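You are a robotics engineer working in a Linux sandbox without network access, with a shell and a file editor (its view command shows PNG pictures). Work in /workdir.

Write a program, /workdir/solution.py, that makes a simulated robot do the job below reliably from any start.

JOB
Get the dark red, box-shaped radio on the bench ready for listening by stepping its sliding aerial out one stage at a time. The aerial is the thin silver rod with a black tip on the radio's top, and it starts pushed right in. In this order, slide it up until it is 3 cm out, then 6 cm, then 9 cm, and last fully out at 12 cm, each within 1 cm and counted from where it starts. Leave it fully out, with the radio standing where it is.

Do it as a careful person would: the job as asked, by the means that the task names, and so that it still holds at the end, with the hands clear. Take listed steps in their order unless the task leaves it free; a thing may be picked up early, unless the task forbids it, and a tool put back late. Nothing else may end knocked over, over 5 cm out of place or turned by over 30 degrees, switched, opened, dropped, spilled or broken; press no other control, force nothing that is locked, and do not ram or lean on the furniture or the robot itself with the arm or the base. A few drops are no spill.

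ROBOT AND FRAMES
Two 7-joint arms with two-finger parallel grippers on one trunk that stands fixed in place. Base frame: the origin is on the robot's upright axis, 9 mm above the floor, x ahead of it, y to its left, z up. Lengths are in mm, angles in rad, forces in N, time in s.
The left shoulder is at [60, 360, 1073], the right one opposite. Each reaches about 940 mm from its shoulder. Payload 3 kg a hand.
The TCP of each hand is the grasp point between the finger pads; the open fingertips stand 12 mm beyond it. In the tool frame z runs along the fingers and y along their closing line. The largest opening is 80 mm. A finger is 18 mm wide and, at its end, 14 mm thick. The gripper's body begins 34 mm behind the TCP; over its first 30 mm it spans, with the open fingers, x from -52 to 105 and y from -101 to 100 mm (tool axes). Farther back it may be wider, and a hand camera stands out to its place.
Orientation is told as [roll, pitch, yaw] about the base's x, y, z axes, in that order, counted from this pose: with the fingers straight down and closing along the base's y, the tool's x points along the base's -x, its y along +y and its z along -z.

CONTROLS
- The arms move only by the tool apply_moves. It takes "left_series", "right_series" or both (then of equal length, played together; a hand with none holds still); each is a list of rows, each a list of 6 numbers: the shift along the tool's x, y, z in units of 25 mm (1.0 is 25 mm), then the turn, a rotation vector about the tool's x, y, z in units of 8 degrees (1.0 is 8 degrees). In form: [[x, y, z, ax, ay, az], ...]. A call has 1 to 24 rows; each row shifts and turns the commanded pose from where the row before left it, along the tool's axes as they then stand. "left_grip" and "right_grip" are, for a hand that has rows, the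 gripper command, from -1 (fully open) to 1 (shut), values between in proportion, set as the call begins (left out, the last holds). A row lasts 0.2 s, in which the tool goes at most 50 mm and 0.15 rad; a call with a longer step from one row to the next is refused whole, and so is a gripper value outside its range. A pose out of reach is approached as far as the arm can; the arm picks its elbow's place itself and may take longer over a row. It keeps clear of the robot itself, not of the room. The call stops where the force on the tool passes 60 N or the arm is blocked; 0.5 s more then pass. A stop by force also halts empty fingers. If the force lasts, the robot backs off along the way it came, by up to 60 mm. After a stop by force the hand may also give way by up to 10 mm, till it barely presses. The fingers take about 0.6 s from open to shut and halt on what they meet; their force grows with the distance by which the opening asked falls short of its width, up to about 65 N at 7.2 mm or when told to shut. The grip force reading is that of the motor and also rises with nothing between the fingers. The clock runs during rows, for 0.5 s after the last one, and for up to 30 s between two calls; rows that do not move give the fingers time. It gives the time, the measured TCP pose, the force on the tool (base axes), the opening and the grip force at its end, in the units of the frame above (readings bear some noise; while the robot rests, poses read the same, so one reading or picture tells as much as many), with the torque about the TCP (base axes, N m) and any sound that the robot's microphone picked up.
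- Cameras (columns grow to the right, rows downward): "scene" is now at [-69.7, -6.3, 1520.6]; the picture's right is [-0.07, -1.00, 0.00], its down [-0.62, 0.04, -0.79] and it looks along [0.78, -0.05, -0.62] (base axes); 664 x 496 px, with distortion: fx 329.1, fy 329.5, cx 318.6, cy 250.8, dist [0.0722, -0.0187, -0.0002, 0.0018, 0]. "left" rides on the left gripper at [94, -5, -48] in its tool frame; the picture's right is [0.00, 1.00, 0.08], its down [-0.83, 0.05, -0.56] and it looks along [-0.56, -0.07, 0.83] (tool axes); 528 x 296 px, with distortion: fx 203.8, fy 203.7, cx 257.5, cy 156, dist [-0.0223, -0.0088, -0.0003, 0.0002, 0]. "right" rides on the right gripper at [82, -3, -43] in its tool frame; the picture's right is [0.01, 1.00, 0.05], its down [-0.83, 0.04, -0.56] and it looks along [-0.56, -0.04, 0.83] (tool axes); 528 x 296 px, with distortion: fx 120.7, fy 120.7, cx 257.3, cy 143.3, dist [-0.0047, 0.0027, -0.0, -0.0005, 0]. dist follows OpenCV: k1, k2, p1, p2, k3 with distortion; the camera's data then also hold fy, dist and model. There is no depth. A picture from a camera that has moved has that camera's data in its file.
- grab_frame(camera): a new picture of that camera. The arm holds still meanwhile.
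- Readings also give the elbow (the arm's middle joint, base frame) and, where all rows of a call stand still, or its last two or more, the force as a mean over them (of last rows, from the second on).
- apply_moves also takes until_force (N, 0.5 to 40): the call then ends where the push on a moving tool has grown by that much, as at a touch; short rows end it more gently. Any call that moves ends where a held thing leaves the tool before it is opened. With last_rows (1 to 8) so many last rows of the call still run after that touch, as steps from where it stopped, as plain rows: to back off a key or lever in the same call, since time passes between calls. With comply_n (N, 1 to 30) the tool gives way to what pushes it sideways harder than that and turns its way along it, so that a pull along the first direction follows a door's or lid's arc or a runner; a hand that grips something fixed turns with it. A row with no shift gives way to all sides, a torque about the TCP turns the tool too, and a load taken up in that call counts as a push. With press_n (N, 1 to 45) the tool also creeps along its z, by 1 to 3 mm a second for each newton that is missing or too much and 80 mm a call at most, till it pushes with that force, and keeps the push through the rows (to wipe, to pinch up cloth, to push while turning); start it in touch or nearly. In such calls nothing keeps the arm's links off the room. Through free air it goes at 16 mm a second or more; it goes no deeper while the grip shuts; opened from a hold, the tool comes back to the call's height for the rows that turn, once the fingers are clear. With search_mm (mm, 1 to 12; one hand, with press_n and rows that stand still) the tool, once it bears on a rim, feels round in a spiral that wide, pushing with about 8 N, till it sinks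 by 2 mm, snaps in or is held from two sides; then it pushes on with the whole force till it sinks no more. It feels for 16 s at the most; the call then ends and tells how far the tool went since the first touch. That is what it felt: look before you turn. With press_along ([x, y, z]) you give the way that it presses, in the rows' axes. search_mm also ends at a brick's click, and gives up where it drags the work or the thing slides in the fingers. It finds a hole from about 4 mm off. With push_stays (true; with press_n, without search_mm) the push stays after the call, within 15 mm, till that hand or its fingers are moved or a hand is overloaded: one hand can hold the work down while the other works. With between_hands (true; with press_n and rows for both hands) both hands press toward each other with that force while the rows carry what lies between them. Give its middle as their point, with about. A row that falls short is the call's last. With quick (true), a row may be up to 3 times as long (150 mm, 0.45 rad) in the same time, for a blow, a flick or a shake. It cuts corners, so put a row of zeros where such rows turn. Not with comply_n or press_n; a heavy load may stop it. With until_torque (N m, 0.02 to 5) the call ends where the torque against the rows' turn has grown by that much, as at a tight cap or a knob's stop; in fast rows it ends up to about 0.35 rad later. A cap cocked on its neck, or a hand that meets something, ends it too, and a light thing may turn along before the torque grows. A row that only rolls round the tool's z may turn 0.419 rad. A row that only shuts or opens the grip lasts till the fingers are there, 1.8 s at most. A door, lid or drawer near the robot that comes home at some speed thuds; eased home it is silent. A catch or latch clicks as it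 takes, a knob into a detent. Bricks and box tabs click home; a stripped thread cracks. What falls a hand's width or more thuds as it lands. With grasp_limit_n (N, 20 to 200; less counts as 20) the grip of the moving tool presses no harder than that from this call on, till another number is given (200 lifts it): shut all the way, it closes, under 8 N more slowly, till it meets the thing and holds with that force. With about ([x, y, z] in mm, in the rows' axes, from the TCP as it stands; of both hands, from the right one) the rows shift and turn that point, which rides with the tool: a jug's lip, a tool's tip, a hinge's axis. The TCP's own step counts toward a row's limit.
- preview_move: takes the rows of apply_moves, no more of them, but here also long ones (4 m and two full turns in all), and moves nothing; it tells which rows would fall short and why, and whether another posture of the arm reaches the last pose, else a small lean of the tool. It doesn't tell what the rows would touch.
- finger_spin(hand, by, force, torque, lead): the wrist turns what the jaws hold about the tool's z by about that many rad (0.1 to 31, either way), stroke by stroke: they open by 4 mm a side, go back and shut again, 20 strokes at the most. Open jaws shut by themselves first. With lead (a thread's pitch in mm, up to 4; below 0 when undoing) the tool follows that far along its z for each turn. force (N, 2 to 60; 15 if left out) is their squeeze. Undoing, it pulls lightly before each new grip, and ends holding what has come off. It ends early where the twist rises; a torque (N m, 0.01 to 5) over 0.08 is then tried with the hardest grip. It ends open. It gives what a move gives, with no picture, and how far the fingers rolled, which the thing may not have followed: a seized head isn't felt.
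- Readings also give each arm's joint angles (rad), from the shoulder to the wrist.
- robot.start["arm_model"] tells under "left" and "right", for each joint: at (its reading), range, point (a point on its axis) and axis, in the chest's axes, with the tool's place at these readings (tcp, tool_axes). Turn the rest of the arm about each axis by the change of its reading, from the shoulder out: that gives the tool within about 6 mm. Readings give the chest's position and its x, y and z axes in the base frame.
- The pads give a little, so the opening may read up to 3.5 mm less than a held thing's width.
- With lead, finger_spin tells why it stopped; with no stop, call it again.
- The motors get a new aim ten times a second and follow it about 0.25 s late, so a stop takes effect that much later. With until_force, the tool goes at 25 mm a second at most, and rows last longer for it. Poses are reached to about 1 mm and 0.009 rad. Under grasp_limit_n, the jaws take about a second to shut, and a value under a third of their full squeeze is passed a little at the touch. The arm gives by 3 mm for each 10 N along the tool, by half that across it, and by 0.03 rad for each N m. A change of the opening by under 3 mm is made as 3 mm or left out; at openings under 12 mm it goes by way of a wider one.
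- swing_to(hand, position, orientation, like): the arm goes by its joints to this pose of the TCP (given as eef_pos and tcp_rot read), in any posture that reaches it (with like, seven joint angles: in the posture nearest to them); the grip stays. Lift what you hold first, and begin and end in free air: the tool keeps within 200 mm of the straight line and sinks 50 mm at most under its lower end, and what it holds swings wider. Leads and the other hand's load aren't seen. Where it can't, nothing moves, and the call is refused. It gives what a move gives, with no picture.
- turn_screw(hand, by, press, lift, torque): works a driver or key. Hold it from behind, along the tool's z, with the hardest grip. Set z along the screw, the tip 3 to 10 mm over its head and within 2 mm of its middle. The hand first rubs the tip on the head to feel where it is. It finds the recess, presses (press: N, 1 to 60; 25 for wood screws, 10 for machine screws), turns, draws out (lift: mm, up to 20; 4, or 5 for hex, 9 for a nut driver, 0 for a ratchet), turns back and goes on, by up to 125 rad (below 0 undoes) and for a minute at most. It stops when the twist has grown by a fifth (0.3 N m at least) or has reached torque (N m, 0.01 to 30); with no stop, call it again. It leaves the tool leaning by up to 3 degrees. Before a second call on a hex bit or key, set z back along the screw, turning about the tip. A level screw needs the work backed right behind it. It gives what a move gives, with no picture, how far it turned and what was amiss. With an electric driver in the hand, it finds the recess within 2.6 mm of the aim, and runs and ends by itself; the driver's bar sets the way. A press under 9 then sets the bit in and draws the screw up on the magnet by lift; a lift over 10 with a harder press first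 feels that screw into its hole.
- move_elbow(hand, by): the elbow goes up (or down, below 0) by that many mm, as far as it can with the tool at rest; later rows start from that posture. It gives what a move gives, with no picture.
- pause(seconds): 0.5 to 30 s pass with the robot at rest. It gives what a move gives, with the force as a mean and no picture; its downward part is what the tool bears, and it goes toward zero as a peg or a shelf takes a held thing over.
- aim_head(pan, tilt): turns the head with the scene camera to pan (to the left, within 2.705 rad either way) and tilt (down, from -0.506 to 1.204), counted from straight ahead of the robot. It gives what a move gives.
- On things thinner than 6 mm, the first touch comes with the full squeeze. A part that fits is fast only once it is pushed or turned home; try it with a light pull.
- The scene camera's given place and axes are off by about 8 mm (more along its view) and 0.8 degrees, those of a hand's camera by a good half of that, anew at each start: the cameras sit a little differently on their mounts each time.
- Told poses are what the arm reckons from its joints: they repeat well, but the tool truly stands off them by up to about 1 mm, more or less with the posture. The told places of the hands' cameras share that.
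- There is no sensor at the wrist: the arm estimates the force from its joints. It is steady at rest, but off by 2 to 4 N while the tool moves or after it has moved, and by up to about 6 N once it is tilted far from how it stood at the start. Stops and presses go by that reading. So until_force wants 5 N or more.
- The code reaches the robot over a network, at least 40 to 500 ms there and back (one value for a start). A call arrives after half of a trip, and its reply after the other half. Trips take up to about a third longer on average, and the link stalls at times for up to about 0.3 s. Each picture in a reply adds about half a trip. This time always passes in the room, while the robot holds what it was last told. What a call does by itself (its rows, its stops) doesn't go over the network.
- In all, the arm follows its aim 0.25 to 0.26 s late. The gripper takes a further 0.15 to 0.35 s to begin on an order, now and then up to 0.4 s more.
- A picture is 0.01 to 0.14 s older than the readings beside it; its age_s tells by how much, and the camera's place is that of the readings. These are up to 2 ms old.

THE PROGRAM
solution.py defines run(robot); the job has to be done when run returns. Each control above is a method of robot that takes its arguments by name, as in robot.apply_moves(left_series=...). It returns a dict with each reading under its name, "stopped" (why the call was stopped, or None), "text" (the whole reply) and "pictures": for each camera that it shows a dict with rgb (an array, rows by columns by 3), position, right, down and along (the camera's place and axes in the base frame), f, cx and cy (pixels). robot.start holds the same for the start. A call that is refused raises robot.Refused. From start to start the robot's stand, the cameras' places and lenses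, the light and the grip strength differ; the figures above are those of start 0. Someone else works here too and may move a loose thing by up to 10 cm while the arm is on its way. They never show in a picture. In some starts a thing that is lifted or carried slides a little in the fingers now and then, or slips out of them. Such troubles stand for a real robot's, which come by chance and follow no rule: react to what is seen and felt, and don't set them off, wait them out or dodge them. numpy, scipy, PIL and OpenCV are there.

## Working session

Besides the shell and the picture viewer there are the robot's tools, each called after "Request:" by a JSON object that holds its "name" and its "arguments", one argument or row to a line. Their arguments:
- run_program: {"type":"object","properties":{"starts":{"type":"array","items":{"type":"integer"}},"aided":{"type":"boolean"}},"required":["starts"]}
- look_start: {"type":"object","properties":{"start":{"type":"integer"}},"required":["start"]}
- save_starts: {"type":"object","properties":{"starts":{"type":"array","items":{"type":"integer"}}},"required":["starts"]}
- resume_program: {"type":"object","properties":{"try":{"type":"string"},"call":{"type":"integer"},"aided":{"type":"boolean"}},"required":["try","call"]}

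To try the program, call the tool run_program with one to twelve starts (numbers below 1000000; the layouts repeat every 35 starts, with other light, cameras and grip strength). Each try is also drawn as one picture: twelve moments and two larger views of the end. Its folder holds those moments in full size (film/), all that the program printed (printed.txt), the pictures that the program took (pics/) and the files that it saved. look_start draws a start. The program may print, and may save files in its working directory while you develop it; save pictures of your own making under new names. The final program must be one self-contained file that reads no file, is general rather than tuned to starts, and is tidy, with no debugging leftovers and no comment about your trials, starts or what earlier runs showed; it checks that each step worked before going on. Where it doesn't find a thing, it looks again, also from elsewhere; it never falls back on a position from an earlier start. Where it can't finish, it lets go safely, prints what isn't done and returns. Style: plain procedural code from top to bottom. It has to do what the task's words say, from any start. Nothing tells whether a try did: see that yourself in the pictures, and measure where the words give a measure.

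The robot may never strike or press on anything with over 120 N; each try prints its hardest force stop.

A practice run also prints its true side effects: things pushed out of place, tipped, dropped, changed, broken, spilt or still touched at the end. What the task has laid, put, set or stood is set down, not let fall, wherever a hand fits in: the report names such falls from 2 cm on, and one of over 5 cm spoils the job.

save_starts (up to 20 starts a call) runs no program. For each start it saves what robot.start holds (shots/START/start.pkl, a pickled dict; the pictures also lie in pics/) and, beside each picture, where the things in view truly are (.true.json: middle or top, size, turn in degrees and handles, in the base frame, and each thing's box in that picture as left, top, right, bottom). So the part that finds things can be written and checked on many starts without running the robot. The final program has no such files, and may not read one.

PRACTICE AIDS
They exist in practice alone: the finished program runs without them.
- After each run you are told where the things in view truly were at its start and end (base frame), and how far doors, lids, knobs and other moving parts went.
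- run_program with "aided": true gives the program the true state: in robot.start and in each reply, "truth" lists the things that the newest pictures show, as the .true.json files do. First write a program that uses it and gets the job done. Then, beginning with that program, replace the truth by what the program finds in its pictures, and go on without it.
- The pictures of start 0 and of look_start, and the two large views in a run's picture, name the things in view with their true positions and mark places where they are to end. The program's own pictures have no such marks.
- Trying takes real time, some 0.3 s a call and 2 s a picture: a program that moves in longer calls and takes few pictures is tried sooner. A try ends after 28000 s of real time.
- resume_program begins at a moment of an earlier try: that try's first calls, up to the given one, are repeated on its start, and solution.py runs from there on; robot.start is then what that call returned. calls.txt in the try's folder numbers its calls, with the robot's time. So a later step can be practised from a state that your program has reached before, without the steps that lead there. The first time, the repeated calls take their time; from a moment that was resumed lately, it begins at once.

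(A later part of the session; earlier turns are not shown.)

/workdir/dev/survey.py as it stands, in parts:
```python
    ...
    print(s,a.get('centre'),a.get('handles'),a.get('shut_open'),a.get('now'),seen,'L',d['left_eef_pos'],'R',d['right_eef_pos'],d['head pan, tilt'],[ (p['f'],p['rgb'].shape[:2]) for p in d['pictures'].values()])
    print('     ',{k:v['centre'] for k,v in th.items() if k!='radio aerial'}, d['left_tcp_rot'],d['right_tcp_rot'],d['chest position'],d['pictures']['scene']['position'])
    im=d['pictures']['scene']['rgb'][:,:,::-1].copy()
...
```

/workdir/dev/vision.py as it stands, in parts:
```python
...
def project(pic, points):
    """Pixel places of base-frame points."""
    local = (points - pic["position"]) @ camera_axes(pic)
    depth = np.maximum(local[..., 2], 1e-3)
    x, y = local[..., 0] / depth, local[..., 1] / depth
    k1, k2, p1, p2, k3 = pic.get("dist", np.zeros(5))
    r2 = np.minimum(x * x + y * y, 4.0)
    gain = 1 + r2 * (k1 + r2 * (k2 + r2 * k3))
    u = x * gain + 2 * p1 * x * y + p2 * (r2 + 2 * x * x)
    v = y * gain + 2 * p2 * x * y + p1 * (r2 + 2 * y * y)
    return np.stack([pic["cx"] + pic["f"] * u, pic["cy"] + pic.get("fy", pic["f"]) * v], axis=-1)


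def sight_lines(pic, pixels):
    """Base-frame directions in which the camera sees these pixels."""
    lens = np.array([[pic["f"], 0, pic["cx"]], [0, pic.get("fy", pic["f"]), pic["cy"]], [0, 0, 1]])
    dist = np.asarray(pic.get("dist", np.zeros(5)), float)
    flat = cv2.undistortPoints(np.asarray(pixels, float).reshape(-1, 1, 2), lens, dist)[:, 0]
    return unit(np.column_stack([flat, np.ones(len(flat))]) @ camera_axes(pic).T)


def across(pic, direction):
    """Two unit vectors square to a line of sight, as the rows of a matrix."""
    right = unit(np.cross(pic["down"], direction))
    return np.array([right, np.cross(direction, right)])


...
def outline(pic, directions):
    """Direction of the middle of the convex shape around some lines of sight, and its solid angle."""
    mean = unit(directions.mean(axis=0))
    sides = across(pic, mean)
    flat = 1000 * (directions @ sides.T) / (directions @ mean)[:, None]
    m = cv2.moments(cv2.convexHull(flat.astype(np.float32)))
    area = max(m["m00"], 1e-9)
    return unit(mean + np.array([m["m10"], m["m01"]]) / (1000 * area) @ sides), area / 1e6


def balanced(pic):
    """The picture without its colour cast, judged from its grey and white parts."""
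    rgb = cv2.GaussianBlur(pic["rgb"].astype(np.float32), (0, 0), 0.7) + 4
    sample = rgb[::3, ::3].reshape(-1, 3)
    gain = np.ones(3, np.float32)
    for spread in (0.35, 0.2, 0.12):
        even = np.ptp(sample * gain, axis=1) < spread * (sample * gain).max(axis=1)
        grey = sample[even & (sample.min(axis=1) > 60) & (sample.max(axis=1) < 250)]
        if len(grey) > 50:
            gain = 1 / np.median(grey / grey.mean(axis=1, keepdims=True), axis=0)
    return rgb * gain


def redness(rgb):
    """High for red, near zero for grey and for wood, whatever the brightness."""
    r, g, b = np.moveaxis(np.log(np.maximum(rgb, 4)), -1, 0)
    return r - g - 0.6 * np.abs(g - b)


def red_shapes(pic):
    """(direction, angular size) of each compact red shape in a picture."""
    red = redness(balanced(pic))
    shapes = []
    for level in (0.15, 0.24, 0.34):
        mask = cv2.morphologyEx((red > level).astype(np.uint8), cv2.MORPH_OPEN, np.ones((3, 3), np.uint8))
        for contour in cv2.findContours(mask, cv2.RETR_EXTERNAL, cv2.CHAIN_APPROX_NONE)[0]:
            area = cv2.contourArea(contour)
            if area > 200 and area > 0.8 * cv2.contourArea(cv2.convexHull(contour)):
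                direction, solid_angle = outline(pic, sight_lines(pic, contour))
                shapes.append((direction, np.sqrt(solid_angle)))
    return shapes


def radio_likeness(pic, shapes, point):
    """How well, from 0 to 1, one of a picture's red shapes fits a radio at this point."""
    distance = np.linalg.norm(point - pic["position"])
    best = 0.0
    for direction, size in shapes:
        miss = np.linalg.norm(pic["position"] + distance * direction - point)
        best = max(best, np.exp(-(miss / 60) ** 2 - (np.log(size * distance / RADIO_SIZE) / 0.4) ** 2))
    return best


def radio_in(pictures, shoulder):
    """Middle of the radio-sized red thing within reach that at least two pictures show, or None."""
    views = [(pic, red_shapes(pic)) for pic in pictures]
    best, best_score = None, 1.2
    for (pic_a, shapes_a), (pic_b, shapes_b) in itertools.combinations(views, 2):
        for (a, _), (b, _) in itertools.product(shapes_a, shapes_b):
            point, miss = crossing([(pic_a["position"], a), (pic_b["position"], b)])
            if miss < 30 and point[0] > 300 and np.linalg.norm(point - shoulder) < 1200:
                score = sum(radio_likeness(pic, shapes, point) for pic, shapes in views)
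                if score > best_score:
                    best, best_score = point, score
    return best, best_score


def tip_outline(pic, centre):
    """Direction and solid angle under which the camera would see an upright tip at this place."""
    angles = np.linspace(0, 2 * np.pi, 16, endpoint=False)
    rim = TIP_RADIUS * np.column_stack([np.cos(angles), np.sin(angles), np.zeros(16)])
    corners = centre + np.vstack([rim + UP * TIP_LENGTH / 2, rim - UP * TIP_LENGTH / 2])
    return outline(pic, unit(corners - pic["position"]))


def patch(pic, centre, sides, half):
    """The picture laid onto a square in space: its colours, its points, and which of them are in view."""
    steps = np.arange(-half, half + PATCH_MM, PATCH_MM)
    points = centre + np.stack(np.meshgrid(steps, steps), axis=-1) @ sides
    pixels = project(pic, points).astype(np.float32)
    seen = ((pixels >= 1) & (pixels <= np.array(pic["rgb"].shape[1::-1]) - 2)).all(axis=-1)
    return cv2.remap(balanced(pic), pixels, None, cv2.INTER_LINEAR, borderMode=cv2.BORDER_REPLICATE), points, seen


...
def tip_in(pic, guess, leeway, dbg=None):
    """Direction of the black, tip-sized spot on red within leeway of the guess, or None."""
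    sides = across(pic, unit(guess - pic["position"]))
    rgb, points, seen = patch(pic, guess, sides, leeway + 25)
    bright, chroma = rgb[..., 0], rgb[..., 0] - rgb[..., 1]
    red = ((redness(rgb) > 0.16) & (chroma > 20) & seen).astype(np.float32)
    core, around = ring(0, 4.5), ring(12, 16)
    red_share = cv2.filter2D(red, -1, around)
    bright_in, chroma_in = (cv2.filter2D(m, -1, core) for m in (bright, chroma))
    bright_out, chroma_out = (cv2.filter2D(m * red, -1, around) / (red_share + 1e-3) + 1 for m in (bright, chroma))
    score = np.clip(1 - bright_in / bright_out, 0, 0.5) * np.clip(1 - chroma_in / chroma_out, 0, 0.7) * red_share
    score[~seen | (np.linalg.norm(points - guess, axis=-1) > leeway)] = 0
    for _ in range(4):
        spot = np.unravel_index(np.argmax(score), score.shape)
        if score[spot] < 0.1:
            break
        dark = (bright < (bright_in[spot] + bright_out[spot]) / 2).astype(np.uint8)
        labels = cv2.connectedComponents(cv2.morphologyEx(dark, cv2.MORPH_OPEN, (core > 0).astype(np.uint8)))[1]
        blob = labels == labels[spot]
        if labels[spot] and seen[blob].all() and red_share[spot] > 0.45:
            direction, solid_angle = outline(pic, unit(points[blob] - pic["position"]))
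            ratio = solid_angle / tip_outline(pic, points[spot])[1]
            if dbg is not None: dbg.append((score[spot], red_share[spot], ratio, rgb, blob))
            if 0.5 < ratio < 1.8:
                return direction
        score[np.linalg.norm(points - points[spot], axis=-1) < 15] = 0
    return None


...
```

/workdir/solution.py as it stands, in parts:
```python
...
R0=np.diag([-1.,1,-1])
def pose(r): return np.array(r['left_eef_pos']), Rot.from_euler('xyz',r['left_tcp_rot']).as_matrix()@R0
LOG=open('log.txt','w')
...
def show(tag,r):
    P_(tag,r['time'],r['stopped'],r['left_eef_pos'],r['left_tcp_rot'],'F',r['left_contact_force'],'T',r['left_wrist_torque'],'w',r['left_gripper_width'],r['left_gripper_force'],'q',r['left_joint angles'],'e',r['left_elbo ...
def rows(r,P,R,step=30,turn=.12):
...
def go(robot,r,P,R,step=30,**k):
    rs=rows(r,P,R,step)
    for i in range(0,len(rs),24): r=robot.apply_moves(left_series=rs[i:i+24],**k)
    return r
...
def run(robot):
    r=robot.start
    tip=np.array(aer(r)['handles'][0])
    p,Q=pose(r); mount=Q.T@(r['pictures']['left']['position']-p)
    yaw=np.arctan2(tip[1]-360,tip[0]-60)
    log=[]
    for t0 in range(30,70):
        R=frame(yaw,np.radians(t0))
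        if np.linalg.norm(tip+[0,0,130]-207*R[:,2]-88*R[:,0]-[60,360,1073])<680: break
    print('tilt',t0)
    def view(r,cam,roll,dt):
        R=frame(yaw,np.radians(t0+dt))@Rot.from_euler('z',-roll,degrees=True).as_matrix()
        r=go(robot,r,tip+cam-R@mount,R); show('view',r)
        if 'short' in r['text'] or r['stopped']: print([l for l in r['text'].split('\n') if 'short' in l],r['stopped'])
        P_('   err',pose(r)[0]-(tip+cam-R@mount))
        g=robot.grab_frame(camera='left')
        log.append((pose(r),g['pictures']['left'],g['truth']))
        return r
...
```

View /workdir/dev/a.png

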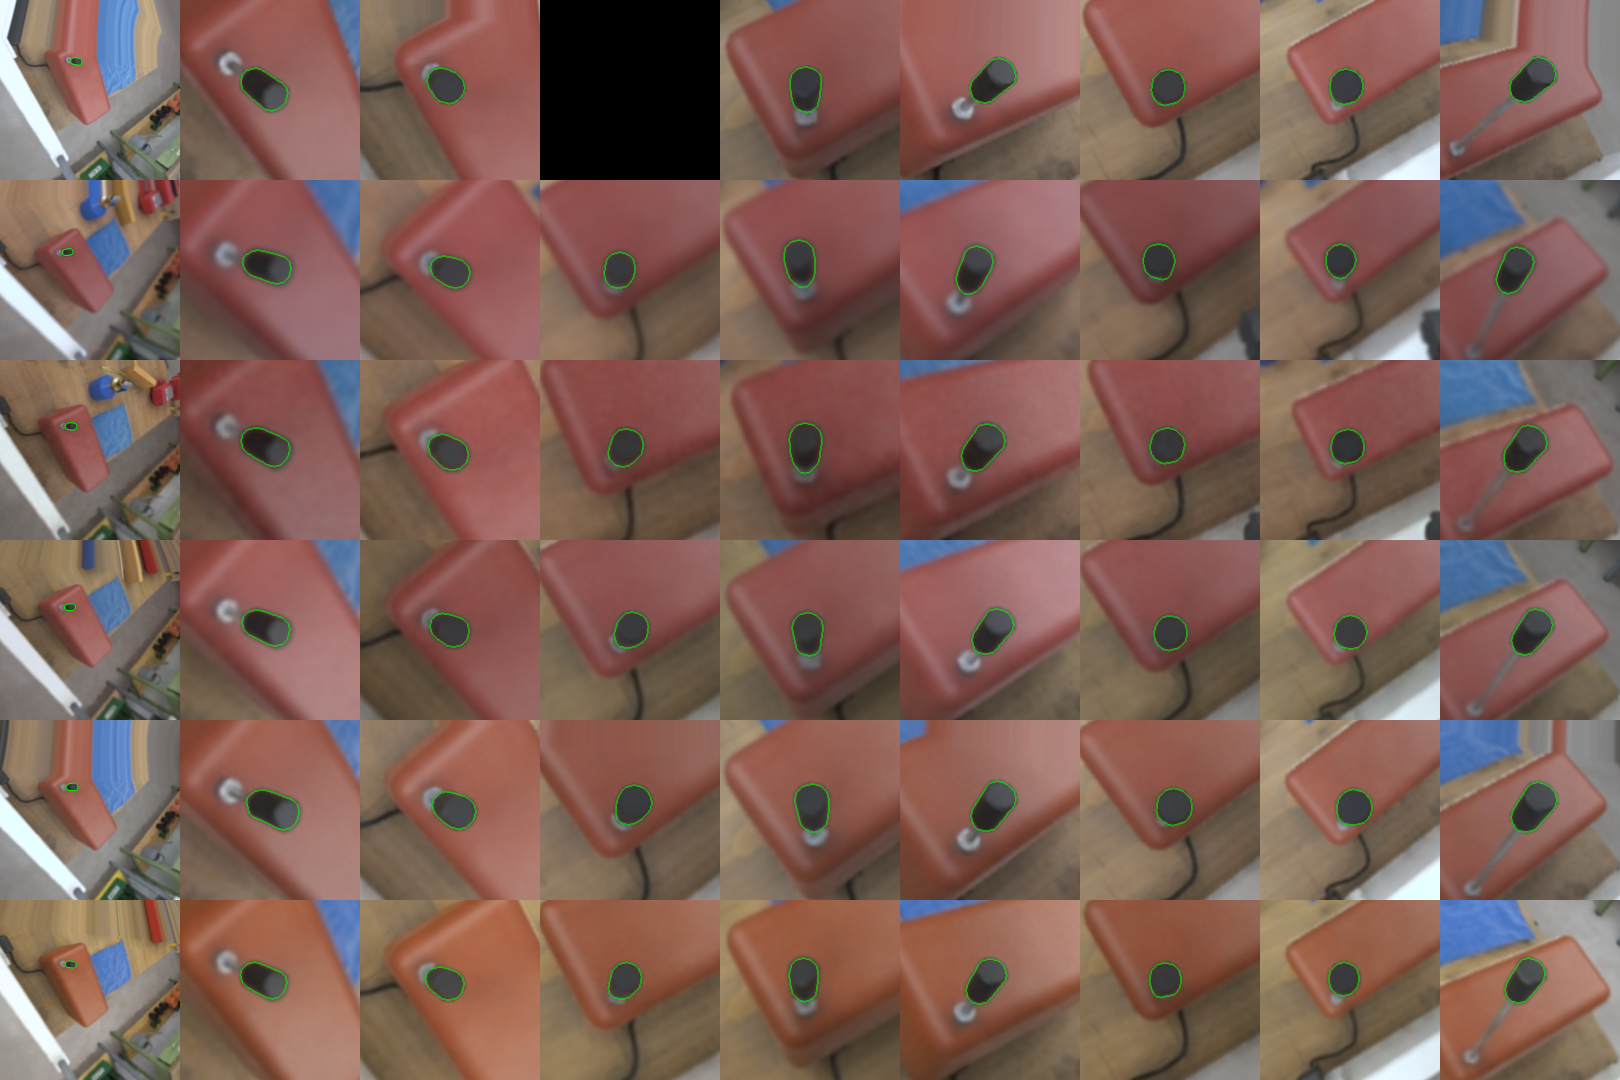

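```bash
cd /workdir; cat > dev/core.py <<'E'
"""Step the radio's aerial out to 3, 6 and 9 cm and then to its end stop.

The left hand takes the black tip at a slant, with its camera uppermost. After each stage
it lets go and measures the tip's height. The radio stands loose, so the end stop is
approached in small steps while the pull is felt and the radio is watched.

Lengths are in mm. A pose is [x, y, z, lean x, lean y, spin]: the downward tool is spun
about the vertical and then leant by a level rotation vector.
"""
import itertools

import cv2
import numpy as np
from scipy.optimize import least_squares
from scipy.spatial.transform import Rotation

STAGES = (30.0, 60.0, 90.0, 120.0)
TOLERANCE = 10.0
AIM_WITHIN = 3.0
TRIES = 5

TIP_RADIUS, TIP_LENGTH = 7.5, 22.0
TIP_OVER_RADIO = 40.0  # middle of the pushed-in tip over the radio's top
RADIO_SIZE = 180.0  # square root of the area of the radio's outline
MOUNT_PLAY = np.array([4.0, 4.0, 8.0, 0.007, 0.007, 0.007])  # of the hand camera, mm and rad
PATCH_MM = 0.5

GRIP_N = 30.0
STOP_RISE_N = 5.0  # growth of the pull that marks the end stop
FEEL_STEP = 1.3
WRIST_REACH = 680.0  # shoulder to wrist, with the elbow still well bent
WRIST_IN_TOOL = np.array([-88.0, 0.0, -207.0])  # with the camera uppermost

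UP = np.array([0.0, 0.0, 1.0])
FINGERS_DOWN = np.diag([-1.0, 1.0, -1.0])
STILL = [0.0] * 6


# Camera geometry

def unit(v):
    return v / np.linalg.norm(v, axis=-1, keepdims=True)


def camera_axes(pic):
    return np.column_stack([pic["right"], pic["down"], pic["along"]])


def project(pic, points):
    """Pixel places of base-frame points."""
    local = (points - pic["position"]) @ camera_axes(pic)
    depth = np.maximum(local[..., 2], 1e-3)
    x, y = local[..., 0] / depth, local[..., 1] / depth
    k1, k2, p1, p2, k3 = pic.get("dist", np.zeros(5))
    r2 = np.minimum(x * x + y * y, 4.0)
    gain = 1 + r2 * (k1 + r2 * (k2 + r2 * k3))
    u = x * gain + 2 * p1 * x * y + p2 * (r2 + 2 * x * x)
    v = y * gain + 2 * p2 * x * y + p1 * (r2 + 2 * y * y)
    return np.stack([pic["cx"] + pic["f"] * u, pic["cy"] + pic.get("fy", pic["f"]) * v], axis=-1)


def sight_lines(pic, pixels):
    """Base-frame directions in which the camera sees these pixels."""
    lens = np.array([[pic["f"], 0, pic["cx"]], [0, pic.get("fy", pic["f"]), pic["cy"]], [0, 0, 1]])
    dist = np.asarray(pic.get("dist", np.zeros(5)), float)
    flat = cv2.undistortPoints(np.asarray(pixels, float).reshape(-1, 1, 2), lens, dist)[:, 0]
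    return unit(np.column_stack([flat, np.ones(len(flat))]) @ camera_axes(pic).T)


def across(pic, direction):
    """Two unit vectors square to a line of sight, as the rows of a matrix."""
    right = unit(np.cross(pic["down"], direction))
    return np.array([right, np.cross(direction, right)])


def crossing(sightings):
    """The point nearest to some (picture, direction) sightings, and its largest distance from them."""
    lines = [(np.eye(3) - np.outer(d, d), pic["position"]) for pic, d in sightings]
    point = np.linalg.lstsq(sum(m for m, _ in lines), sum(m @ o for m, o in lines), rcond=None)[0]
    return point, max(np.linalg.norm(m @ (point - o)) for m, o in lines)


def outline(pic, directions):
    """Direction of the middle of the convex shape around some lines of sight, and its solid angle."""
    mean = unit(directions.mean(axis=0))
    sides = across(pic, mean)
    flat = 1000 * (directions @ sides.T) / (directions @ mean)[:, None]
    moments = cv2.moments(cv2.convexHull(flat.astype(np.float32)))
    area = max(moments["m00"], 1e-9)
    middle = np.array([moments["m10"], moments["m01"]]) / area
    return unit(mean + middle @ sides / 1000), area / 1e6


def corrected(pic, error):
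    """The picture with its camera's pose set right by a shift and a turn in the camera's own axes."""
    axes = camera_axes(pic)
    right, down, along = (axes @ Rotation.from_rotvec(error[3:]).as_matrix()).T
    return dict(pic, position=pic["position"] + axes @ error[:3], right=right, down=down, along=along)


# Seeing the radio and its aerial

def balanced(pic):
    """The picture without its colour cast, judged from its grey and white parts."""
    rgb = cv2.GaussianBlur(pic["rgb"].astype(np.float32), (0, 0), 0.7) + 4
    sample = rgb[::3, ::3].reshape(-1, 3)
    gain = np.ones(3, np.float32)
    for spread in (0.35, 0.2, 0.12):
        even = np.ptp(sample * gain, axis=1) < spread * (sample * gain).max(axis=1)
        grey = sample[even & (sample.min(axis=1) > 60) & (sample.max(axis=1) < 250)]
        if len(grey) > 50:
            gain = 1 / np.median(grey / grey.mean(axis=1, keepdims=True), axis=0)
    return rgb * gain


def redness(rgb):
    """High for red, near zero for grey and for wood, whatever the brightness."""
    r, g, b = np.moveaxis(np.log(np.maximum(rgb, 4)), -1, 0)
    return r - g - 0.6 * np.abs(g - b)


def is_red(rgb):
    return (redness(rgb) > 0.16) & (rgb[..., 0] - rgb[..., 1] > 20)


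def patch(pic, centre, sides, half, pitch=PATCH_MM):
    """The picture laid onto a square in space: its colours, its points, and which of them are in view."""
    steps = np.arange(-half, half + pitch, pitch)
    points = centre + np.stack(np.meshgrid(steps, steps), axis=-1) @ sides
    pixels = project(pic, points).astype(np.float32)
    seen = ((pixels >= 1) & (pixels <= np.array(pic["rgb"].shape[1::-1]) - 2)).all(axis=-1)
    rgb = cv2.remap(balanced(pic), pixels, None, cv2.INTER_LINEAR, borderMode=cv2.BORDER_REPLICATE)
    return rgb, points, seen


def ring(inner, outer):
    """A kernel that averages a patch between two radii."""
    steps = np.arange(-outer, outer + PATCH_MM, PATCH_MM)
    radius = np.hypot(*np.meshgrid(steps, steps))
    kernel = ((radius >= inner) & (radius <= outer)).astype(np.float32)
    return kernel / kernel.sum()


def red_shapes(pic):
    """(direction, angular size) of each compact red shape in a picture."""
    red = redness(balanced(pic))
    shapes = []
    for level in (0.15, 0.24, 0.34):
        mask = cv2.morphologyEx(np.uint8(red > level), cv2.MORPH_OPEN, np.ones((3, 3), np.uint8))
        for contour in cv2.findContours(mask, cv2.RETR_EXTERNAL, cv2.CHAIN_APPROX_NONE)[0]:
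            area = cv2.contourArea(contour)
            if area > 200 and area > 0.8 * cv2.contourArea(cv2.convexHull(contour)):
                direction, solid_angle = outline(pic, sight_lines(pic, contour))
                shapes.append((direction, np.sqrt(solid_angle)))
    return shapes


def radio_likeness(pic, shapes, point):
    """How well, from 0 to 1, one of a picture's red shapes fits a radio at this point."""
    distance = np.linalg.norm(point - pic["position"])
    best = 0.0
    for direction, size in shapes:
        miss = np.linalg.norm(pic["position"] + distance * direction - point)
        misfit = np.log(size * distance / RADIO_SIZE)
        best = max(best, np.exp(-(miss / 60) ** 2 - (misfit / 0.4) ** 2))
    return best


def radio_in(pictures, shoulder):
    """Middle of the radio-sized red thing near the arm that at least two pictures show, or None."""
    views = [(pic, red_shapes(pic)) for pic in pictures]
    best, best_score = None, 1.2
    for (pic_a, shapes_a), (pic_b, shapes_b) in itertools.combinations(views, 2):
        for (a, _), (b, _) in itertools.product(shapes_a, shapes_b):
            point, miss = crossing([(pic_a, a), (pic_b, b)])
            offset = point - shoulder
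            if miss < 30 and offset[0] > 250 and abs(offset[2]) < 400 and np.linalg.norm(offset) < 1100:
                score = sum(radio_likeness(pic, shapes, point) for pic, shapes in views)
                if score > best_score:
                    best, best_score = point, score
    return best


def radio_top(pic, foot):
    """On the level plane through the aerial's foot: the radio's part, the points, and those in view."""
    rgb, points, seen = patch(pic, foot, np.eye(3)[:2], 260, 1.0)
    mask = cv2.morphologyEx(np.uint8(is_red(rgb) & seen), cv2.MORPH_OPEN, np.ones((9, 9), np.uint8))
    labels = cv2.connectedComponents(mask)[1]
    largest = 1 + np.argmax(np.bincount(labels.ravel(), minlength=2)[1:])
    return labels == largest, points, seen


def radio_shift(before, after, foot):
    """How far the radio's top has moved between two hand pictures, leaving out what the fingers hide."""
    masks, common = [], True
    for pic in (before, after):
        mask, points, seen = radio_top(pic, foot)
        common = common & seen & (project(pic, points)[..., 1] < pic["finger_row"])
        masks.append(mask)
    first, second = (points[mask & common] for mask in masks)
    if len(first) == 0 or len(second) == 0:
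        return np.inf
    return np.linalg.norm(first.mean(axis=0) - second.mean(axis=0))


def tip_outline(pic, centre):
    """Direction and solid angle under which the camera would see an upright tip at this place."""
    angles = np.linspace(0, 2 * np.pi, 16, endpoint=False)
    rim = TIP_RADIUS * np.column_stack([np.cos(angles), np.sin(angles), np.zeros(16)])
    corners = centre + np.vstack([rim + UP * TIP_LENGTH / 2, rim - UP * TIP_LENGTH / 2])
    return outline(pic, unit(corners - pic["position"]))


def tip_in(pic, guess, leeway):
    """Direction of the black, tip-sized spot on red within leeway of the guess, or None."""
    rgb, points, seen = patch(pic, guess, across(pic, unit(guess - pic["position"])), leeway + 25)
    light, chroma = rgb[..., 0], rgb[..., 0] - rgb[..., 1]
    red = np.float32(is_red(rgb) & seen)
    core, around = ring(0, 4.5), ring(12, 16)
    red_share = cv2.filter2D(red, -1, around)
    light_in, chroma_in = (cv2.filter2D(m, -1, core) for m in (light, chroma))
    light_out, chroma_out = (cv2.filter2D(m * red, -1, around) / (red_share + 1e-3) + 1 for m in (light, chroma))
    score = np.clip(1 - light_in / light_out, 0, 0.6) * np.clip(1 - chroma_in / chroma_out, 0, 0.9) * red_share
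    score[~seen | (red_share < 0.45) | (np.linalg.norm(points - guess, axis=-1) > leeway)] = 0
    for _ in range(4):
        spot = np.unravel_index(np.argmax(score), score.shape)
        if score[spot] < 0.1:
            break
        dark = np.uint8(light < (light_in[spot] + light_out[spot]) / 2)
        labels = cv2.connectedComponents(cv2.morphologyEx(dark, cv2.MORPH_OPEN, np.uint8(core > 0)))[1]
        blob = labels == labels[spot]
        if labels[spot] and seen[blob].all():
            direction, solid_angle = outline(pic, unit(points[blob] - pic["position"]))
            if 0.5 < solid_angle / tip_outline(pic, points[spot])[1] < 2.0:
                return direction
        score[np.linalg.norm(points - points[spot], axis=-1) < 15] = 0
    return None


def misses(sightings, tip, error):
    """How each sighting passes the tip, in mm, if the camera has this mounting error."""
    gaps = []
    for pic, direction in sightings:
        actual = corrected(pic, error)
        seen = camera_axes(actual) @ np.linalg.solve(camera_axes(pic), direction)
        gaps.append((seen - tip_outline(actual, tip)[0]) * np.linalg.norm(tip - actual["position"]))
    return np.array(gaps)


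def fit_residuals(x, sightings, play):
    return np.concatenate([misses(sightings, x[:3], x[3:] * play).ravel() / 0.4, x[3:]])


def fit_slopes(x, sightings, play):
    here = fit_residuals(x, sightings, play)
    return np.column_stack([(fit_residuals(x + 0.1 * e, sightings, play) - here) / 0.1 for e in np.eye(9)])


def fit_tip(sightings, play):
    """The tip's place, the camera's mounting error (expected to be about play) and the worst miss."""
    first = np.concatenate([crossing(sightings)[0], np.zeros(6)])
    x = least_squares(fit_residuals, first, fit_slopes, args=(sightings, play), max_nfev=8).x
    tip, error = x[:3], x[3:] * play
    return tip, error, np.linalg.norm(misses(sightings, tip, error), axis=1).max()


# Moving

def tool_axes(pose):
    lean, spin = Rotation.from_rotvec([pose[3], pose[4], 0]), Rotation.from_rotvec([0, 0, pose[5]])
    return (lean * spin).as_matrix() @ FINGERS_DOWN


def pose_of(readings, hand="left"):
    """A hand's pose. The spin is counted clockwise past half a turn, the way the left wrist can go."""
    turn = Rotation.from_euler("xyz", readings[hand + "_tcp_rot"])
    back = turn.apply(UP)
    lean = np.cross(UP, back) / np.sinc(np.arccos(min(back[2], 1.0)) / np.pi)
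    spin = (Rotation.from_rotvec(-lean) * turn).as_rotvec()[2]
    return np.array([*readings[hand + "_eef_pos"], lean[0], lean[1], spin - 2 * np.pi * (spin > 1.0)])


def slanted(position, ahead, tilt, roll=0.0):
    """The pose with the fingers tilted toward ahead and the camera rolled left from uppermost (degrees)."""
    lean = np.radians(tilt) * np.cross(ahead, UP)
    return np.array([*position, lean[0], lean[1], np.arctan2(ahead[1], ahead[0]) - np.pi + np.radians(roll)])


def level(v):
    return unit(v * [1, 1, 0])


def drive(robot, state, rows, hand="left", **options):
    """Play rows and keep the readings. Tells whether they all ran."""
    for i in range(0, len(rows), 24):
        state["readings"] = robot.apply_moves(**{hand + "_series": rows[i:i + 24]}, **options)
        if state["readings"]["stopped"]:
            return False
    return True


def rows_to(state, goal, step, hand="left"):
    """Rows that take a hand straight to a pose, at most step mm at a time."""
    start = pose_of(state["readings"], hand)
    way = goal - start
    count = int(max(np.linalg.norm(way[:3]) / step, np.linalg.norm(way[3:]) / 0.12)) + 1
    poses = np.linspace(start, goal, count + 1)
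    rows = []
    for a, b in zip(poses, poses[1:]):
        shift = tool_axes(a).T @ (b[:3] - a[:3])
        turn = Rotation.from_matrix(tool_axes(a).T @ tool_axes(b)).as_rotvec(degrees=True)
        rows.append(np.concatenate([shift / 25, turn / 8]).tolist())
    return rows


def travel(robot, state, goal, hand="left"):
    """Go through free air."""
    if not drive(robot, state, rows_to(state, goal, 30, hand), hand):
        raise RuntimeError(f"the {hand} arm was stopped on its way: {state['readings']['stopped']}")


def hand_picture(robot, state):
    """A left hand picture with its camera's pose set right and the row at which the fingers begin."""
    pic = corrected(robot.grab_frame(camera="left")["pictures"]["left"], state["camera_error"])
    pose = pose_of(state["readings"])
    return dict(pic, finger_row=project(pic, pose[:3] + tool_axes(pose) @ [16, 0, 18])[1])


def look_from(robot, state, place, tilt, roll):
    """Bring the left hand's camera to a place and take a picture."""
    goal = slanted(place, state["ahead"], tilt, roll)
    goal[:3] -= tool_axes(goal) @ state["camera_mount"]
    travel(robot, state, goal)
    return hand_picture(robot, state)


# Finding the aerial

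def spot_aerial(robot, state, radio):
    """Look over the radio until two pictures agree on the tip, and plan the grip. Tells whether they did."""
    ahead = state["ahead"] = level(radio - state["shoulder"])
    guess = radio + UP * (RADIO_SIZE / 3 + TIP_OVER_RADIO + state["out"])
    sightings = []
    for back, left, tilt, roll in ((200, 130, 55, 45), (110, 60, 45, 45), (130, 170, 45, 60), (20, 30, 45, 0)):
        pic = look_from(robot, state, guess - back * ahead + left * np.cross(UP, ahead) + 250 * UP, tilt, roll)
        direction = tip_in(pic, guess, 220)
        if direction is None:
            continue
        for earlier in sightings:
            tip, miss = crossing([earlier, (pic, direction)])
            mask, points, _ = radio_top(pic, tip - UP * (TIP_OVER_RADIO + state["out"]))
            if miss < 6 and abs(tip[2] - guess[2]) < 70 and mask.any():
                state.update(tip=tip, away=level(tip - points[mask].mean(axis=0)))
                state["ahead"] = level(tip - state["shoulder"])
                state["tilt"] = least_tilt(state, tip + UP * (STAGES[-1] + TOLERANCE - state["out"]))
                return True
        sightings.append((pic, direction))
    return False


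def least_tilt(state, point):
    """The steepest slant, in degrees from upright, at which the arm reaches a point with ease."""
    for tilt in range(30, 63):
        wrist = point + tool_axes(slanted(point, state["ahead"], tilt)) @ WRIST_IN_TOOL
        if np.linalg.norm(wrist - state["shoulder"]) < WRIST_REACH:
            break
    return tilt


def sight_tip(robot, state, views):
    """Sight the tip from close by, against the radio's top. Gives None if a view does not show it.

    A view is (mm away from the radio's middle, mm toward the robot, mm up, added tilt, roll).
    """
    sightings = []
    for away, back, up, tilt, roll in views:
        place = state["tip"] + away * state["away"] - back * state["ahead"] + up * UP
        pic = look_from(robot, state, place, state["tilt"] + tilt, roll)
        direction = tip_in(pic, state["tip"], 40)
        if direction is None:
            return None
        sightings.append((pic, direction))
    return sightings


def calibrate(robot, state):
    """Learn how the camera sits on the hand by sighting the tip with the wrist turned several ways."""
    views = ((110, 0, 150, 5, 90), (45, 0, 150, -15, 90), (10, 60, 160, 18, 15), (15, 5, 140, -12, 0))
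    sightings = sight_tip(robot, state, views + ((70, 0, 140, 0, 60),))
    if sightings is None:
        return False
    tip, error, miss = fit_tip(sightings, MOUNT_PLAY)
    if miss > 2.0 or np.any(np.abs(error) > 3.5 * MOUNT_PLAY):
        return False
    state.update(tip=tip, camera_error=error, calibrated=True)
    return True


def measure(robot, state):
    """Measure the tip from above, from the side and from above again. Tells whether the views agreed."""
    above, side = (15, 0, 130, 0, 0), (85, 0, 130, 5, 45)
    sightings = sight_tip(robot, state, (above, side, above))
    if sightings is None:
        return False
    tip, _, miss = fit_tip(sightings, np.zeros(6))
    if miss > 2.0:
        return False
    state.setdefault("pushed_in_height", tip[2])
    state.update(tip=tip, out=tip[2] - state["pushed_in_height"], last_view=sightings[-1][0])
    state["foot"] = tip - UP * (TIP_OVER_RADIO + state["out"])
    return True


def find_aerial(robot, state):
    """Find the radio, then its aerial, and measure the tip; on failure look again from elsewhere."""
    for head, aside in ((None, 0), ((0.0, 0.55), 0), ((-0.5, 0.55), 80), ((0.5, 0.55), 160), ((0.0, 0.8), 40)):
        lookout = pose_of(robot.start) + [0, aside, 0, 0, 0, 0]
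        if np.linalg.norm(lookout[:3] - state["readings"]["left_eef_pos"]) > 10:
            travel(robot, state, lookout)
        if head:
            robot.aim_head(pan=head[0], tilt=head[1])
        pictures = [robot.grab_frame(camera=name)["pictures"][name] for name in ("scene", "left", "right")]
        radio = radio_in(pictures, state["shoulder"])
        if radio is None or not spot_aerial(robot, state, radio):
            continue
        if (state["calibrated"] or calibrate(robot, state)) and measure(robot, state):
            return
    raise RuntimeError("the radio's aerial was not found")


# Working the aerial

def holding(state):
    return TIP_RADIUS < state["readings"]["left_gripper_width"] < 3 * TIP_RADIUS


def let_go(robot, state):
    for _ in range(3):
        drive(robot, state, [STILL] * 3, left_grip=-1.0)
        if state["readings"]["left_gripper_width"] > 60:
            return
    raise RuntimeError("the fingers did not open")


def take_tip(robot, state):
    """Shut the fingers on the tip, unless the radio has moved meanwhile. Tells whether the tip is held."""
    goal = slanted(state["tip"], state["ahead"], state["tilt"])
    if not drive(robot, state, rows_to(state, goal, 5), until_force=15):
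        return False
    if np.linalg.norm(goal[:3] - state["readings"]["left_eef_pos"]) > 4:
        return False
    if radio_shift(state["last_view"], hand_picture(robot, state), state["foot"]) > 7:
        return False
    return drive(robot, state, [STILL] * 2, left_grip=1.0, grasp_limit_n=GRIP_N) and holding(state)


def slide(robot, state, by):
    """Move the held tip straight up by so much. Tells whether it ran freely and is still held."""
    start = pose_of(state["readings"])
    count = int(abs(by) / 4) + 1
    row = [*(tool_axes(start).T @ UP * by / count / 25).tolist(), 0.0, 0.0, 0.0]
    ran = drive(robot, state, [row] * count + [STILL] * 3, until_force=20)
    risen = state["readings"]["left_eef_pos"][2] - start[2]
    state.update(tip=state["tip"] + UP * risen, out=state["out"] + risen)
    return ran and holding(state)


def slide_to_stop(robot, state):
    """Draw the aerial up till the pull grows or the radio stirs, then ease off. Tells whether it got there."""
    near = STAGES[-1] - TOLERANCE - 5 * FEEL_STEP
    if state["out"] < near and not slide(robot, state, near - state["out"]):
        return False
    before = hand_picture(robot, state)
    pulls = state["pulls"]
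    for _ in range(max(int((STAGES[-1] + TOLERANCE - state["out"]) / FEEL_STEP), 0) + 5):
        if not slide(robot, state, FEEL_STEP):
            return False
        pulls.append(-state["readings"].get("left_mean force", state["readings"]["left_contact_force"])[2])
        felt = len(pulls) > 4 and pulls[-1] - np.median(pulls[-9:-2]) > STOP_RISE_N
        if felt or radio_shift(before, hand_picture(robot, state), state["foot"]) > 1.5:
            return slide(robot, state, -FEEL_STEP)
    return False


def set_stage(robot, state, goal):
    """Slide the aerial to one stage, let go, and see that it stands there; if not, do it again."""
    last = goal == STAGES[-1]
    for _ in range(TRIES):
        stop_at = None
        if take_tip(robot, state):
            if not last:
                slide(robot, state, goal - state["out"])
            elif slide_to_stop(robot, state):
                stop_at = state["out"]
        let_go(robot, state)
        if not measure(robot, state):
            find_aerial(robot, state)
        if last:
            done = stop_at is not None and state["out"] > max(stop_at, goal - TOLERANCE) - AIM_WITHIN
        else:
            done = abs(state["out"] - goal) < AIM_WITHIN
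        if done:
            print(f"The aerial stands {state['out']:.1f} mm out" + (", at its end stop." if last else "."))
            return
    raise RuntimeError(f"the aerial stands {state['out']:.0f} mm out after {TRIES} tries")


def withdraw(robot, state):
    """Open the left hand and, if it is near the aerial, back it away along its fingers."""
    let_go(robot, state)
    pose = pose_of(state["readings"])
    if "tip" in state and np.linalg.norm(pose[:3] - state["tip"]) < 150:
        pose[:3] -= 100 * tool_axes(pose)[:, 2]
        travel(robot, state, pose)


def run(robot):
    start = robot.start
    left = pose_of(start)
    shoulder = np.array(start["arm_model"]["left"]["point"][0]) @ start["chest axes"] + start["chest position"]
    state = {
        "readings": start,
        "shoulder": shoulder,
        "camera_mount": tool_axes(left).T @ (start["pictures"]["left"]["position"] - left[:3]),
        "camera_error": np.zeros(6),
        "calibrated": False,
        "out": 0.0,
        "pulls": [],
    }
    to_do = list(STAGES)
    try:
        parked = pose_of(start, "right")
        parked[:2] = min(parked[0], shoulder[0] + 300), -shoulder[1]
        travel(robot, state, parked, "right")
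        find_aerial(robot, state)
        while to_do:
            set_stage(robot, state, to_do[0])
            to_do.pop(0)
    except (RuntimeError, robot.Refused) as trouble:
        print(f"Not done: the aerial's stages at {', '.join(f'{s / 10:g}' for s in to_do)} cm; {trouble}.")
    try:
        withdraw(robot, state)
    except (RuntimeError, robot.Refused) as trouble:
        print(f"Not done: getting the left hand clear; {trouble}.")
E
cat > dev/logger.py <<'E'


import pickle as _pk
_LOG = open('log.txt', 'w')
_TRUTH = {}
_PICS = []
np.set_printoptions(precision=2, suppress=True, linewidth=200)
def _p(*a): print(*a, file=_LOG, flush=True)
class _Spy:
    def __init__(s, r): s.r = r; s.start = r.start; s.Refused = r.Refused
    def __getattr__(s, n):
        def f(**k):
            r = getattr(s.r, n)(**k)
            for t in r.get('truth', []): _TRUTH[t['name']] = t
            a = _TRUTH.get('radio aerial', {})
            if n == 'grab_frame':
                _PICS.append((k['camera'], r['pictures'][k['camera']], dict(_TRUTH)))
            else:
                _p('  mv', r['time'], r['stopped'], r['left_eef_pos'], 'F', r.get('left_mean force', r['left_contact_force']), 'w', r['left_gripper_width'], 'q', r['left_joint angles'], a.get('now'), a.get('handles'), [l for l in r['text'].split('\n') if 'short' in l or 'sound' in l or 'heard' in l])
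            return r
        return f
_SHIFTS = []
def _wrap(name):
    g = globals()[name]
    def f(*a, **k):
        o = g(*a, **k)
        t = _TRUTH.get('radio aerial', {})
        if name in ('spot_aerial', 'calibrate', 'measure'):
            st = a[1]
            _p(name, o, 'err', st['tip'] - t['handles'][0] if t and 'tip' in st else None, 'out', round(st['out'], 1), 'true', t.get('now'), 'tilt', st.get('tilt'), 'away', st.get('away'))
        elif name == 'radio_shift':
            _p(name, round(o, 2)); _SHIFTS.append((a, dict(_TRUTH)))
        elif name == 'tip_in':
            if o is None: _p('tip_in NONE', len(_PICS) - 1)
            _PICS[-1] += (a,)
        elif name == 'slide_to_stop':
            _p(name, o, 'pulls', np.round(a[1]['pulls'], 1).tolist(), 'out', round(a[1]['out'], 1))
        else: _p(name, o)
        return o
    globals()[name] = f
for _n in ('spot_aerial', 'calibrate', 'measure', 'radio_shift', 'tip_in', 'radio_in', 'fit_tip', 'take_tip', 'slide_to_stop'): _wrap(_n)
_run = run
def run(robot):
    try: _run(_Spy(robot))
    finally: _pk.dump((_PICS, _SHIFTS), open('log.pkl', 'wb'))
E
cat dev/core.py dev/logger.py > solution.py; python3 -c "
import sys;sys.path.insert(0,'dev')
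from core import *
a=level(np.array([1,-.6,0.]))
for t,r in ((45,0),(30,90),(0,200),(55,45)):
    p=slanted([1,2,3],a,t,r);R=tool_axes(p)
    print(p,pose_of({'left_eef_pos':[1,2,3],'left_tcp_rot':Rotation.from_matrix(R@FINGERS_DOWN).as_euler('xyz')}))
    rows=np.array(rows_to({'readings':{'left_eef_pos':[1,2,3],'left_tcp_rot':[0,0,0]}},p,30));print(np.radians(np.linalg.norm(rows[:,3:],axis=1).max()*8))
"
```

```text
[ 1.          2.          3.         -0.40408402 -0.67347337 -3.68201215] [ 1.          2.          3.         -0.40408402 -0.67347337 -3.68201215]
0.11764860555826612
[ 1.          2.          3.         -0.26938935 -0.44898225 -2.11121583] [ 1.          2.          3.         -0.26938935 -0.44898225 -2.11121583]
0.11447950140669096
[ 1.          2.          3.         -0.         -0.         -0.19135365] [ 1.          2.          3.          0.          0.         -0.19135365]
0.09567682493585909
[ 1.          2.          3.         -0.49388047 -0.82313412 -2.89661399] [ 1.          2.          3.         -0.49388047 -0.82313412 -2.89661399]
0.11736056183655275
```

Request:
{"name": "run_program", "arguments": {
  "starts": [0,4,71,27],
  "aided": true
}}

```text
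start 0: the program ran to its end; ended at 126 s after 94 calls; force stops 0; side effects: none; picture: runs/009_start0/film.png
truly, at the start (base frame, mm): radio aerial middle [696.0, -5.0, 983.0], slid to -0.0 (shut 0.0, open 115.0); arbor press lever middle [863.0, 309.0, 1190.0], turned to -0.0 degrees (shut 0.0, open 100.0); arbor press ram middle [897.0, 255.0, 1052.0], slid to 0.0 (shut 0.0, open 57.0); radio plug middle [604.0, 73.0, 912.0], turned 92.0 degrees; measuring jug middle [683.0, 401.0, 896.0], turned 102.0 degrees
truly, at the end (base frame, mm): radio aerial middle [694.0, -4.0, 1098.0], slid to 114.5 (shut 0.0, open 115.0); radio plug middle [604.0, 73.0, 912.0], turned 92.0 degrees; arbor press lever middle [863.0, 309.0, 1190.0], turned to -0.0 degrees (shut 0.0, open 100.0); radio middle [730.0, -94.0, 908.0], turned 92.0 degrees; arbor press ram middle [897.0, 255.0, 1052.0], slid to 0.0 (shut 0.0, open 57.0); radio cord middle [632.0, 25.0, 844.0]
truly, parts that move: radio aerial slides from 0 (shut) to 115 (open) mm: -0 at the start, -0 to 114.5 on the way, 114.5 at the end; arbor press lever turns from 0 (shut) to 100 (open) degrees: -0 at the start, -0 to -0 on the way, -0 at the end; arbor press ram slides from 0 (shut) to 57 (open) mm: 0 at the start, 0 to 0 on the way, 0 at the end; skate wheel bearing slides from 0 (shut) to 7 (open) mm: 0 at the start, 0 to 0 on the way, 0 at the end; radio tuning knob turns from 0 (shut) to 270 (open) degrees: 0 at the start, 0 to 0 on the way, 0 at the end; radio volume knob turns from 0 (shut) to 180 (open) degrees: 0 at the start, 0 to 0 on the way, 0 at the end
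The aerial stands 28.5 mm out.
The aerial stands 60.8 mm out.
The aerial stands 89.9 mm out.
The aerial stands 113.7 mm out, at its end stop.

start 4: the program ran to its end; ended at 123 s after 110 calls; force stops 0; side effects: none; picture: runs/009_start4/film.png
truly, at the start (base frame, mm): radio aerial middle [744.0, -108.0, 1110.0], slid to -0.0 (shut 0.0, open 127.0)
truly, at the end (base frame, mm): radio aerial middle [742.0, -108.0, 1237.0], slid to 127.1 (shut 0.0, open 127.0); radio plug middle [656.0, -8.0, 1031.0], turned 84.0 degrees; arbor press lever middle [977.0, 211.0, 1339.0], turned to -0.0 degrees (shut 0.0, open 100.0); radio middle [769.0, -211.0, 1027.0], turned 84.0 degrees; radio cord middle [679.0, -66.0, 956.0]; arbor press ram middle [1006.0, 147.0, 1186.0], slid to 0.0 (shut 0.0, open 64.0)
truly, parts that move: radio aerial slides from 0 (shut) to 127 (open) mm: -0 at the start, -0 to 127.1 on the way, 127.1 at the end; arbor press lever turns from 0 (shut) to 100 (open) degrees: -0 at the start, -0 to -0 on the way, -0 at the end; arbor press ram slides from 0 (shut) to 64 (open) mm: 0 at the start, 0 to 0 on the way, 0 at the end
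The aerial stands 29.4 mm out.
The aerial stands 60.2 mm out.
The aerial stands 90.0 mm out.
The aerial stands 127.0 mm out, at its end stop.

start 71: the program ran to its end; ended at 138 s after 114 calls; force stops 0; side effects: none; picture: runs/009_start71/film.png
truly, at the start (base frame, mm): radio aerial middle [750.0, -39.0, 1100.0], slid to -0.0 (shut 0.0, open 127.0)
truly, at the end (base frame, mm): radio aerial middle [749.0, -39.0, 1227.0], slid to 126.6 (shut 0.0, open 127.0); radio plug middle [651.0, 50.0, 1021.0], turned 90.0 degrees; arbor press lever middle [946.0, 303.0, 1328.0], turned to -0.0 degrees (shut 0.0, open 100.0); radio middle [786.0, -139.0, 1017.0], turned 90.0 degrees; arbor press ram middle [981.0, 242.0, 1175.0], slid to 0.0 (shut 0.0, open 63.0); radio cord middle [681.0, -5.0, 946.0]
truly, parts that move: radio aerial slides from 0 (shut) to 127 (open) mm: -0 at the start, -0 to 126.6 on the way, 126.6 at the end; arbor press lever turns from 0 (shut) to 100 (open) degrees: -0 at the start, -0 to -0 on the way, -0 at the end; arbor press ram slides from 0 (shut) to 63 (open) mm: 0 at the start, 0 to 0 on the way, 0 at the end
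The aerial stands 29.0 mm out.
The aerial stands 58.8 mm out.
The aerial stands 90.2 mm out.
The aerial stands 126.3 mm out, at its end stop.

start 27: the program ran to its end; ended at 126 s after 90 calls; force stops 0; side effects: none; picture: runs/009_start27/film.png
truly, at the start (base frame, mm): radio aerial middle [707.0, -101.0, 964.0], slid to -0.0 (shut 0.0, open 112.0)
truly, at the end (base frame, mm): radio aerial middle [706.0, -100.0, 1076.0], slid to 112.1 (shut 0.0, open 112.0); radio plug middle [625.0, -16.0, 894.0], turned 86.0 degrees; arbor press lever middle [901.0, 188.0, 1165.0], turned to -0.0 degrees (shut 0.0, open 100.0); arbor press ram middle [928.0, 133.0, 1030.0], slid to 0.0 (shut 0.0, open 56.0); radio middle [732.0, -191.0, 890.0], turned 86.0 degrees; radio cord middle [649.0, -66.0, 827.0]
truly, parts that move: radio aerial slides from 0 (shut) to 112 (open) mm: -0 at the start, -0 to 112.1 on the way, 112.1 at the end; arbor press lever turns from 0 (shut) to 100 (open) degrees: -0 at the start, -0 to -0 on the way, -0 at the end; arbor press ram slides from 0 (shut) to 56 (open) mm: 0 at the start, 0 to 0 on the way, 0 at the end; skate wheel bearing slides from 0 (shut) to 7 (open) mm: 0 at the start, 0 to 0 on the way, 0 at the end; radio volume knob turns from 0 (shut) to 180 (open) degrees: 0 at the start, 0 to 0 on the way, 0 at the end; radio tuning knob turns from 0 (shut) to 270 (open) degrees: 0 at the start, 0 to 0 on the way, 0 at the end
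The aerial stands 29.8 mm out.
The aerial stands 60.4 mm out.
The aerial stands 89.2 mm out.
The aerial stands 112.4 mm out, at its end stop.
```

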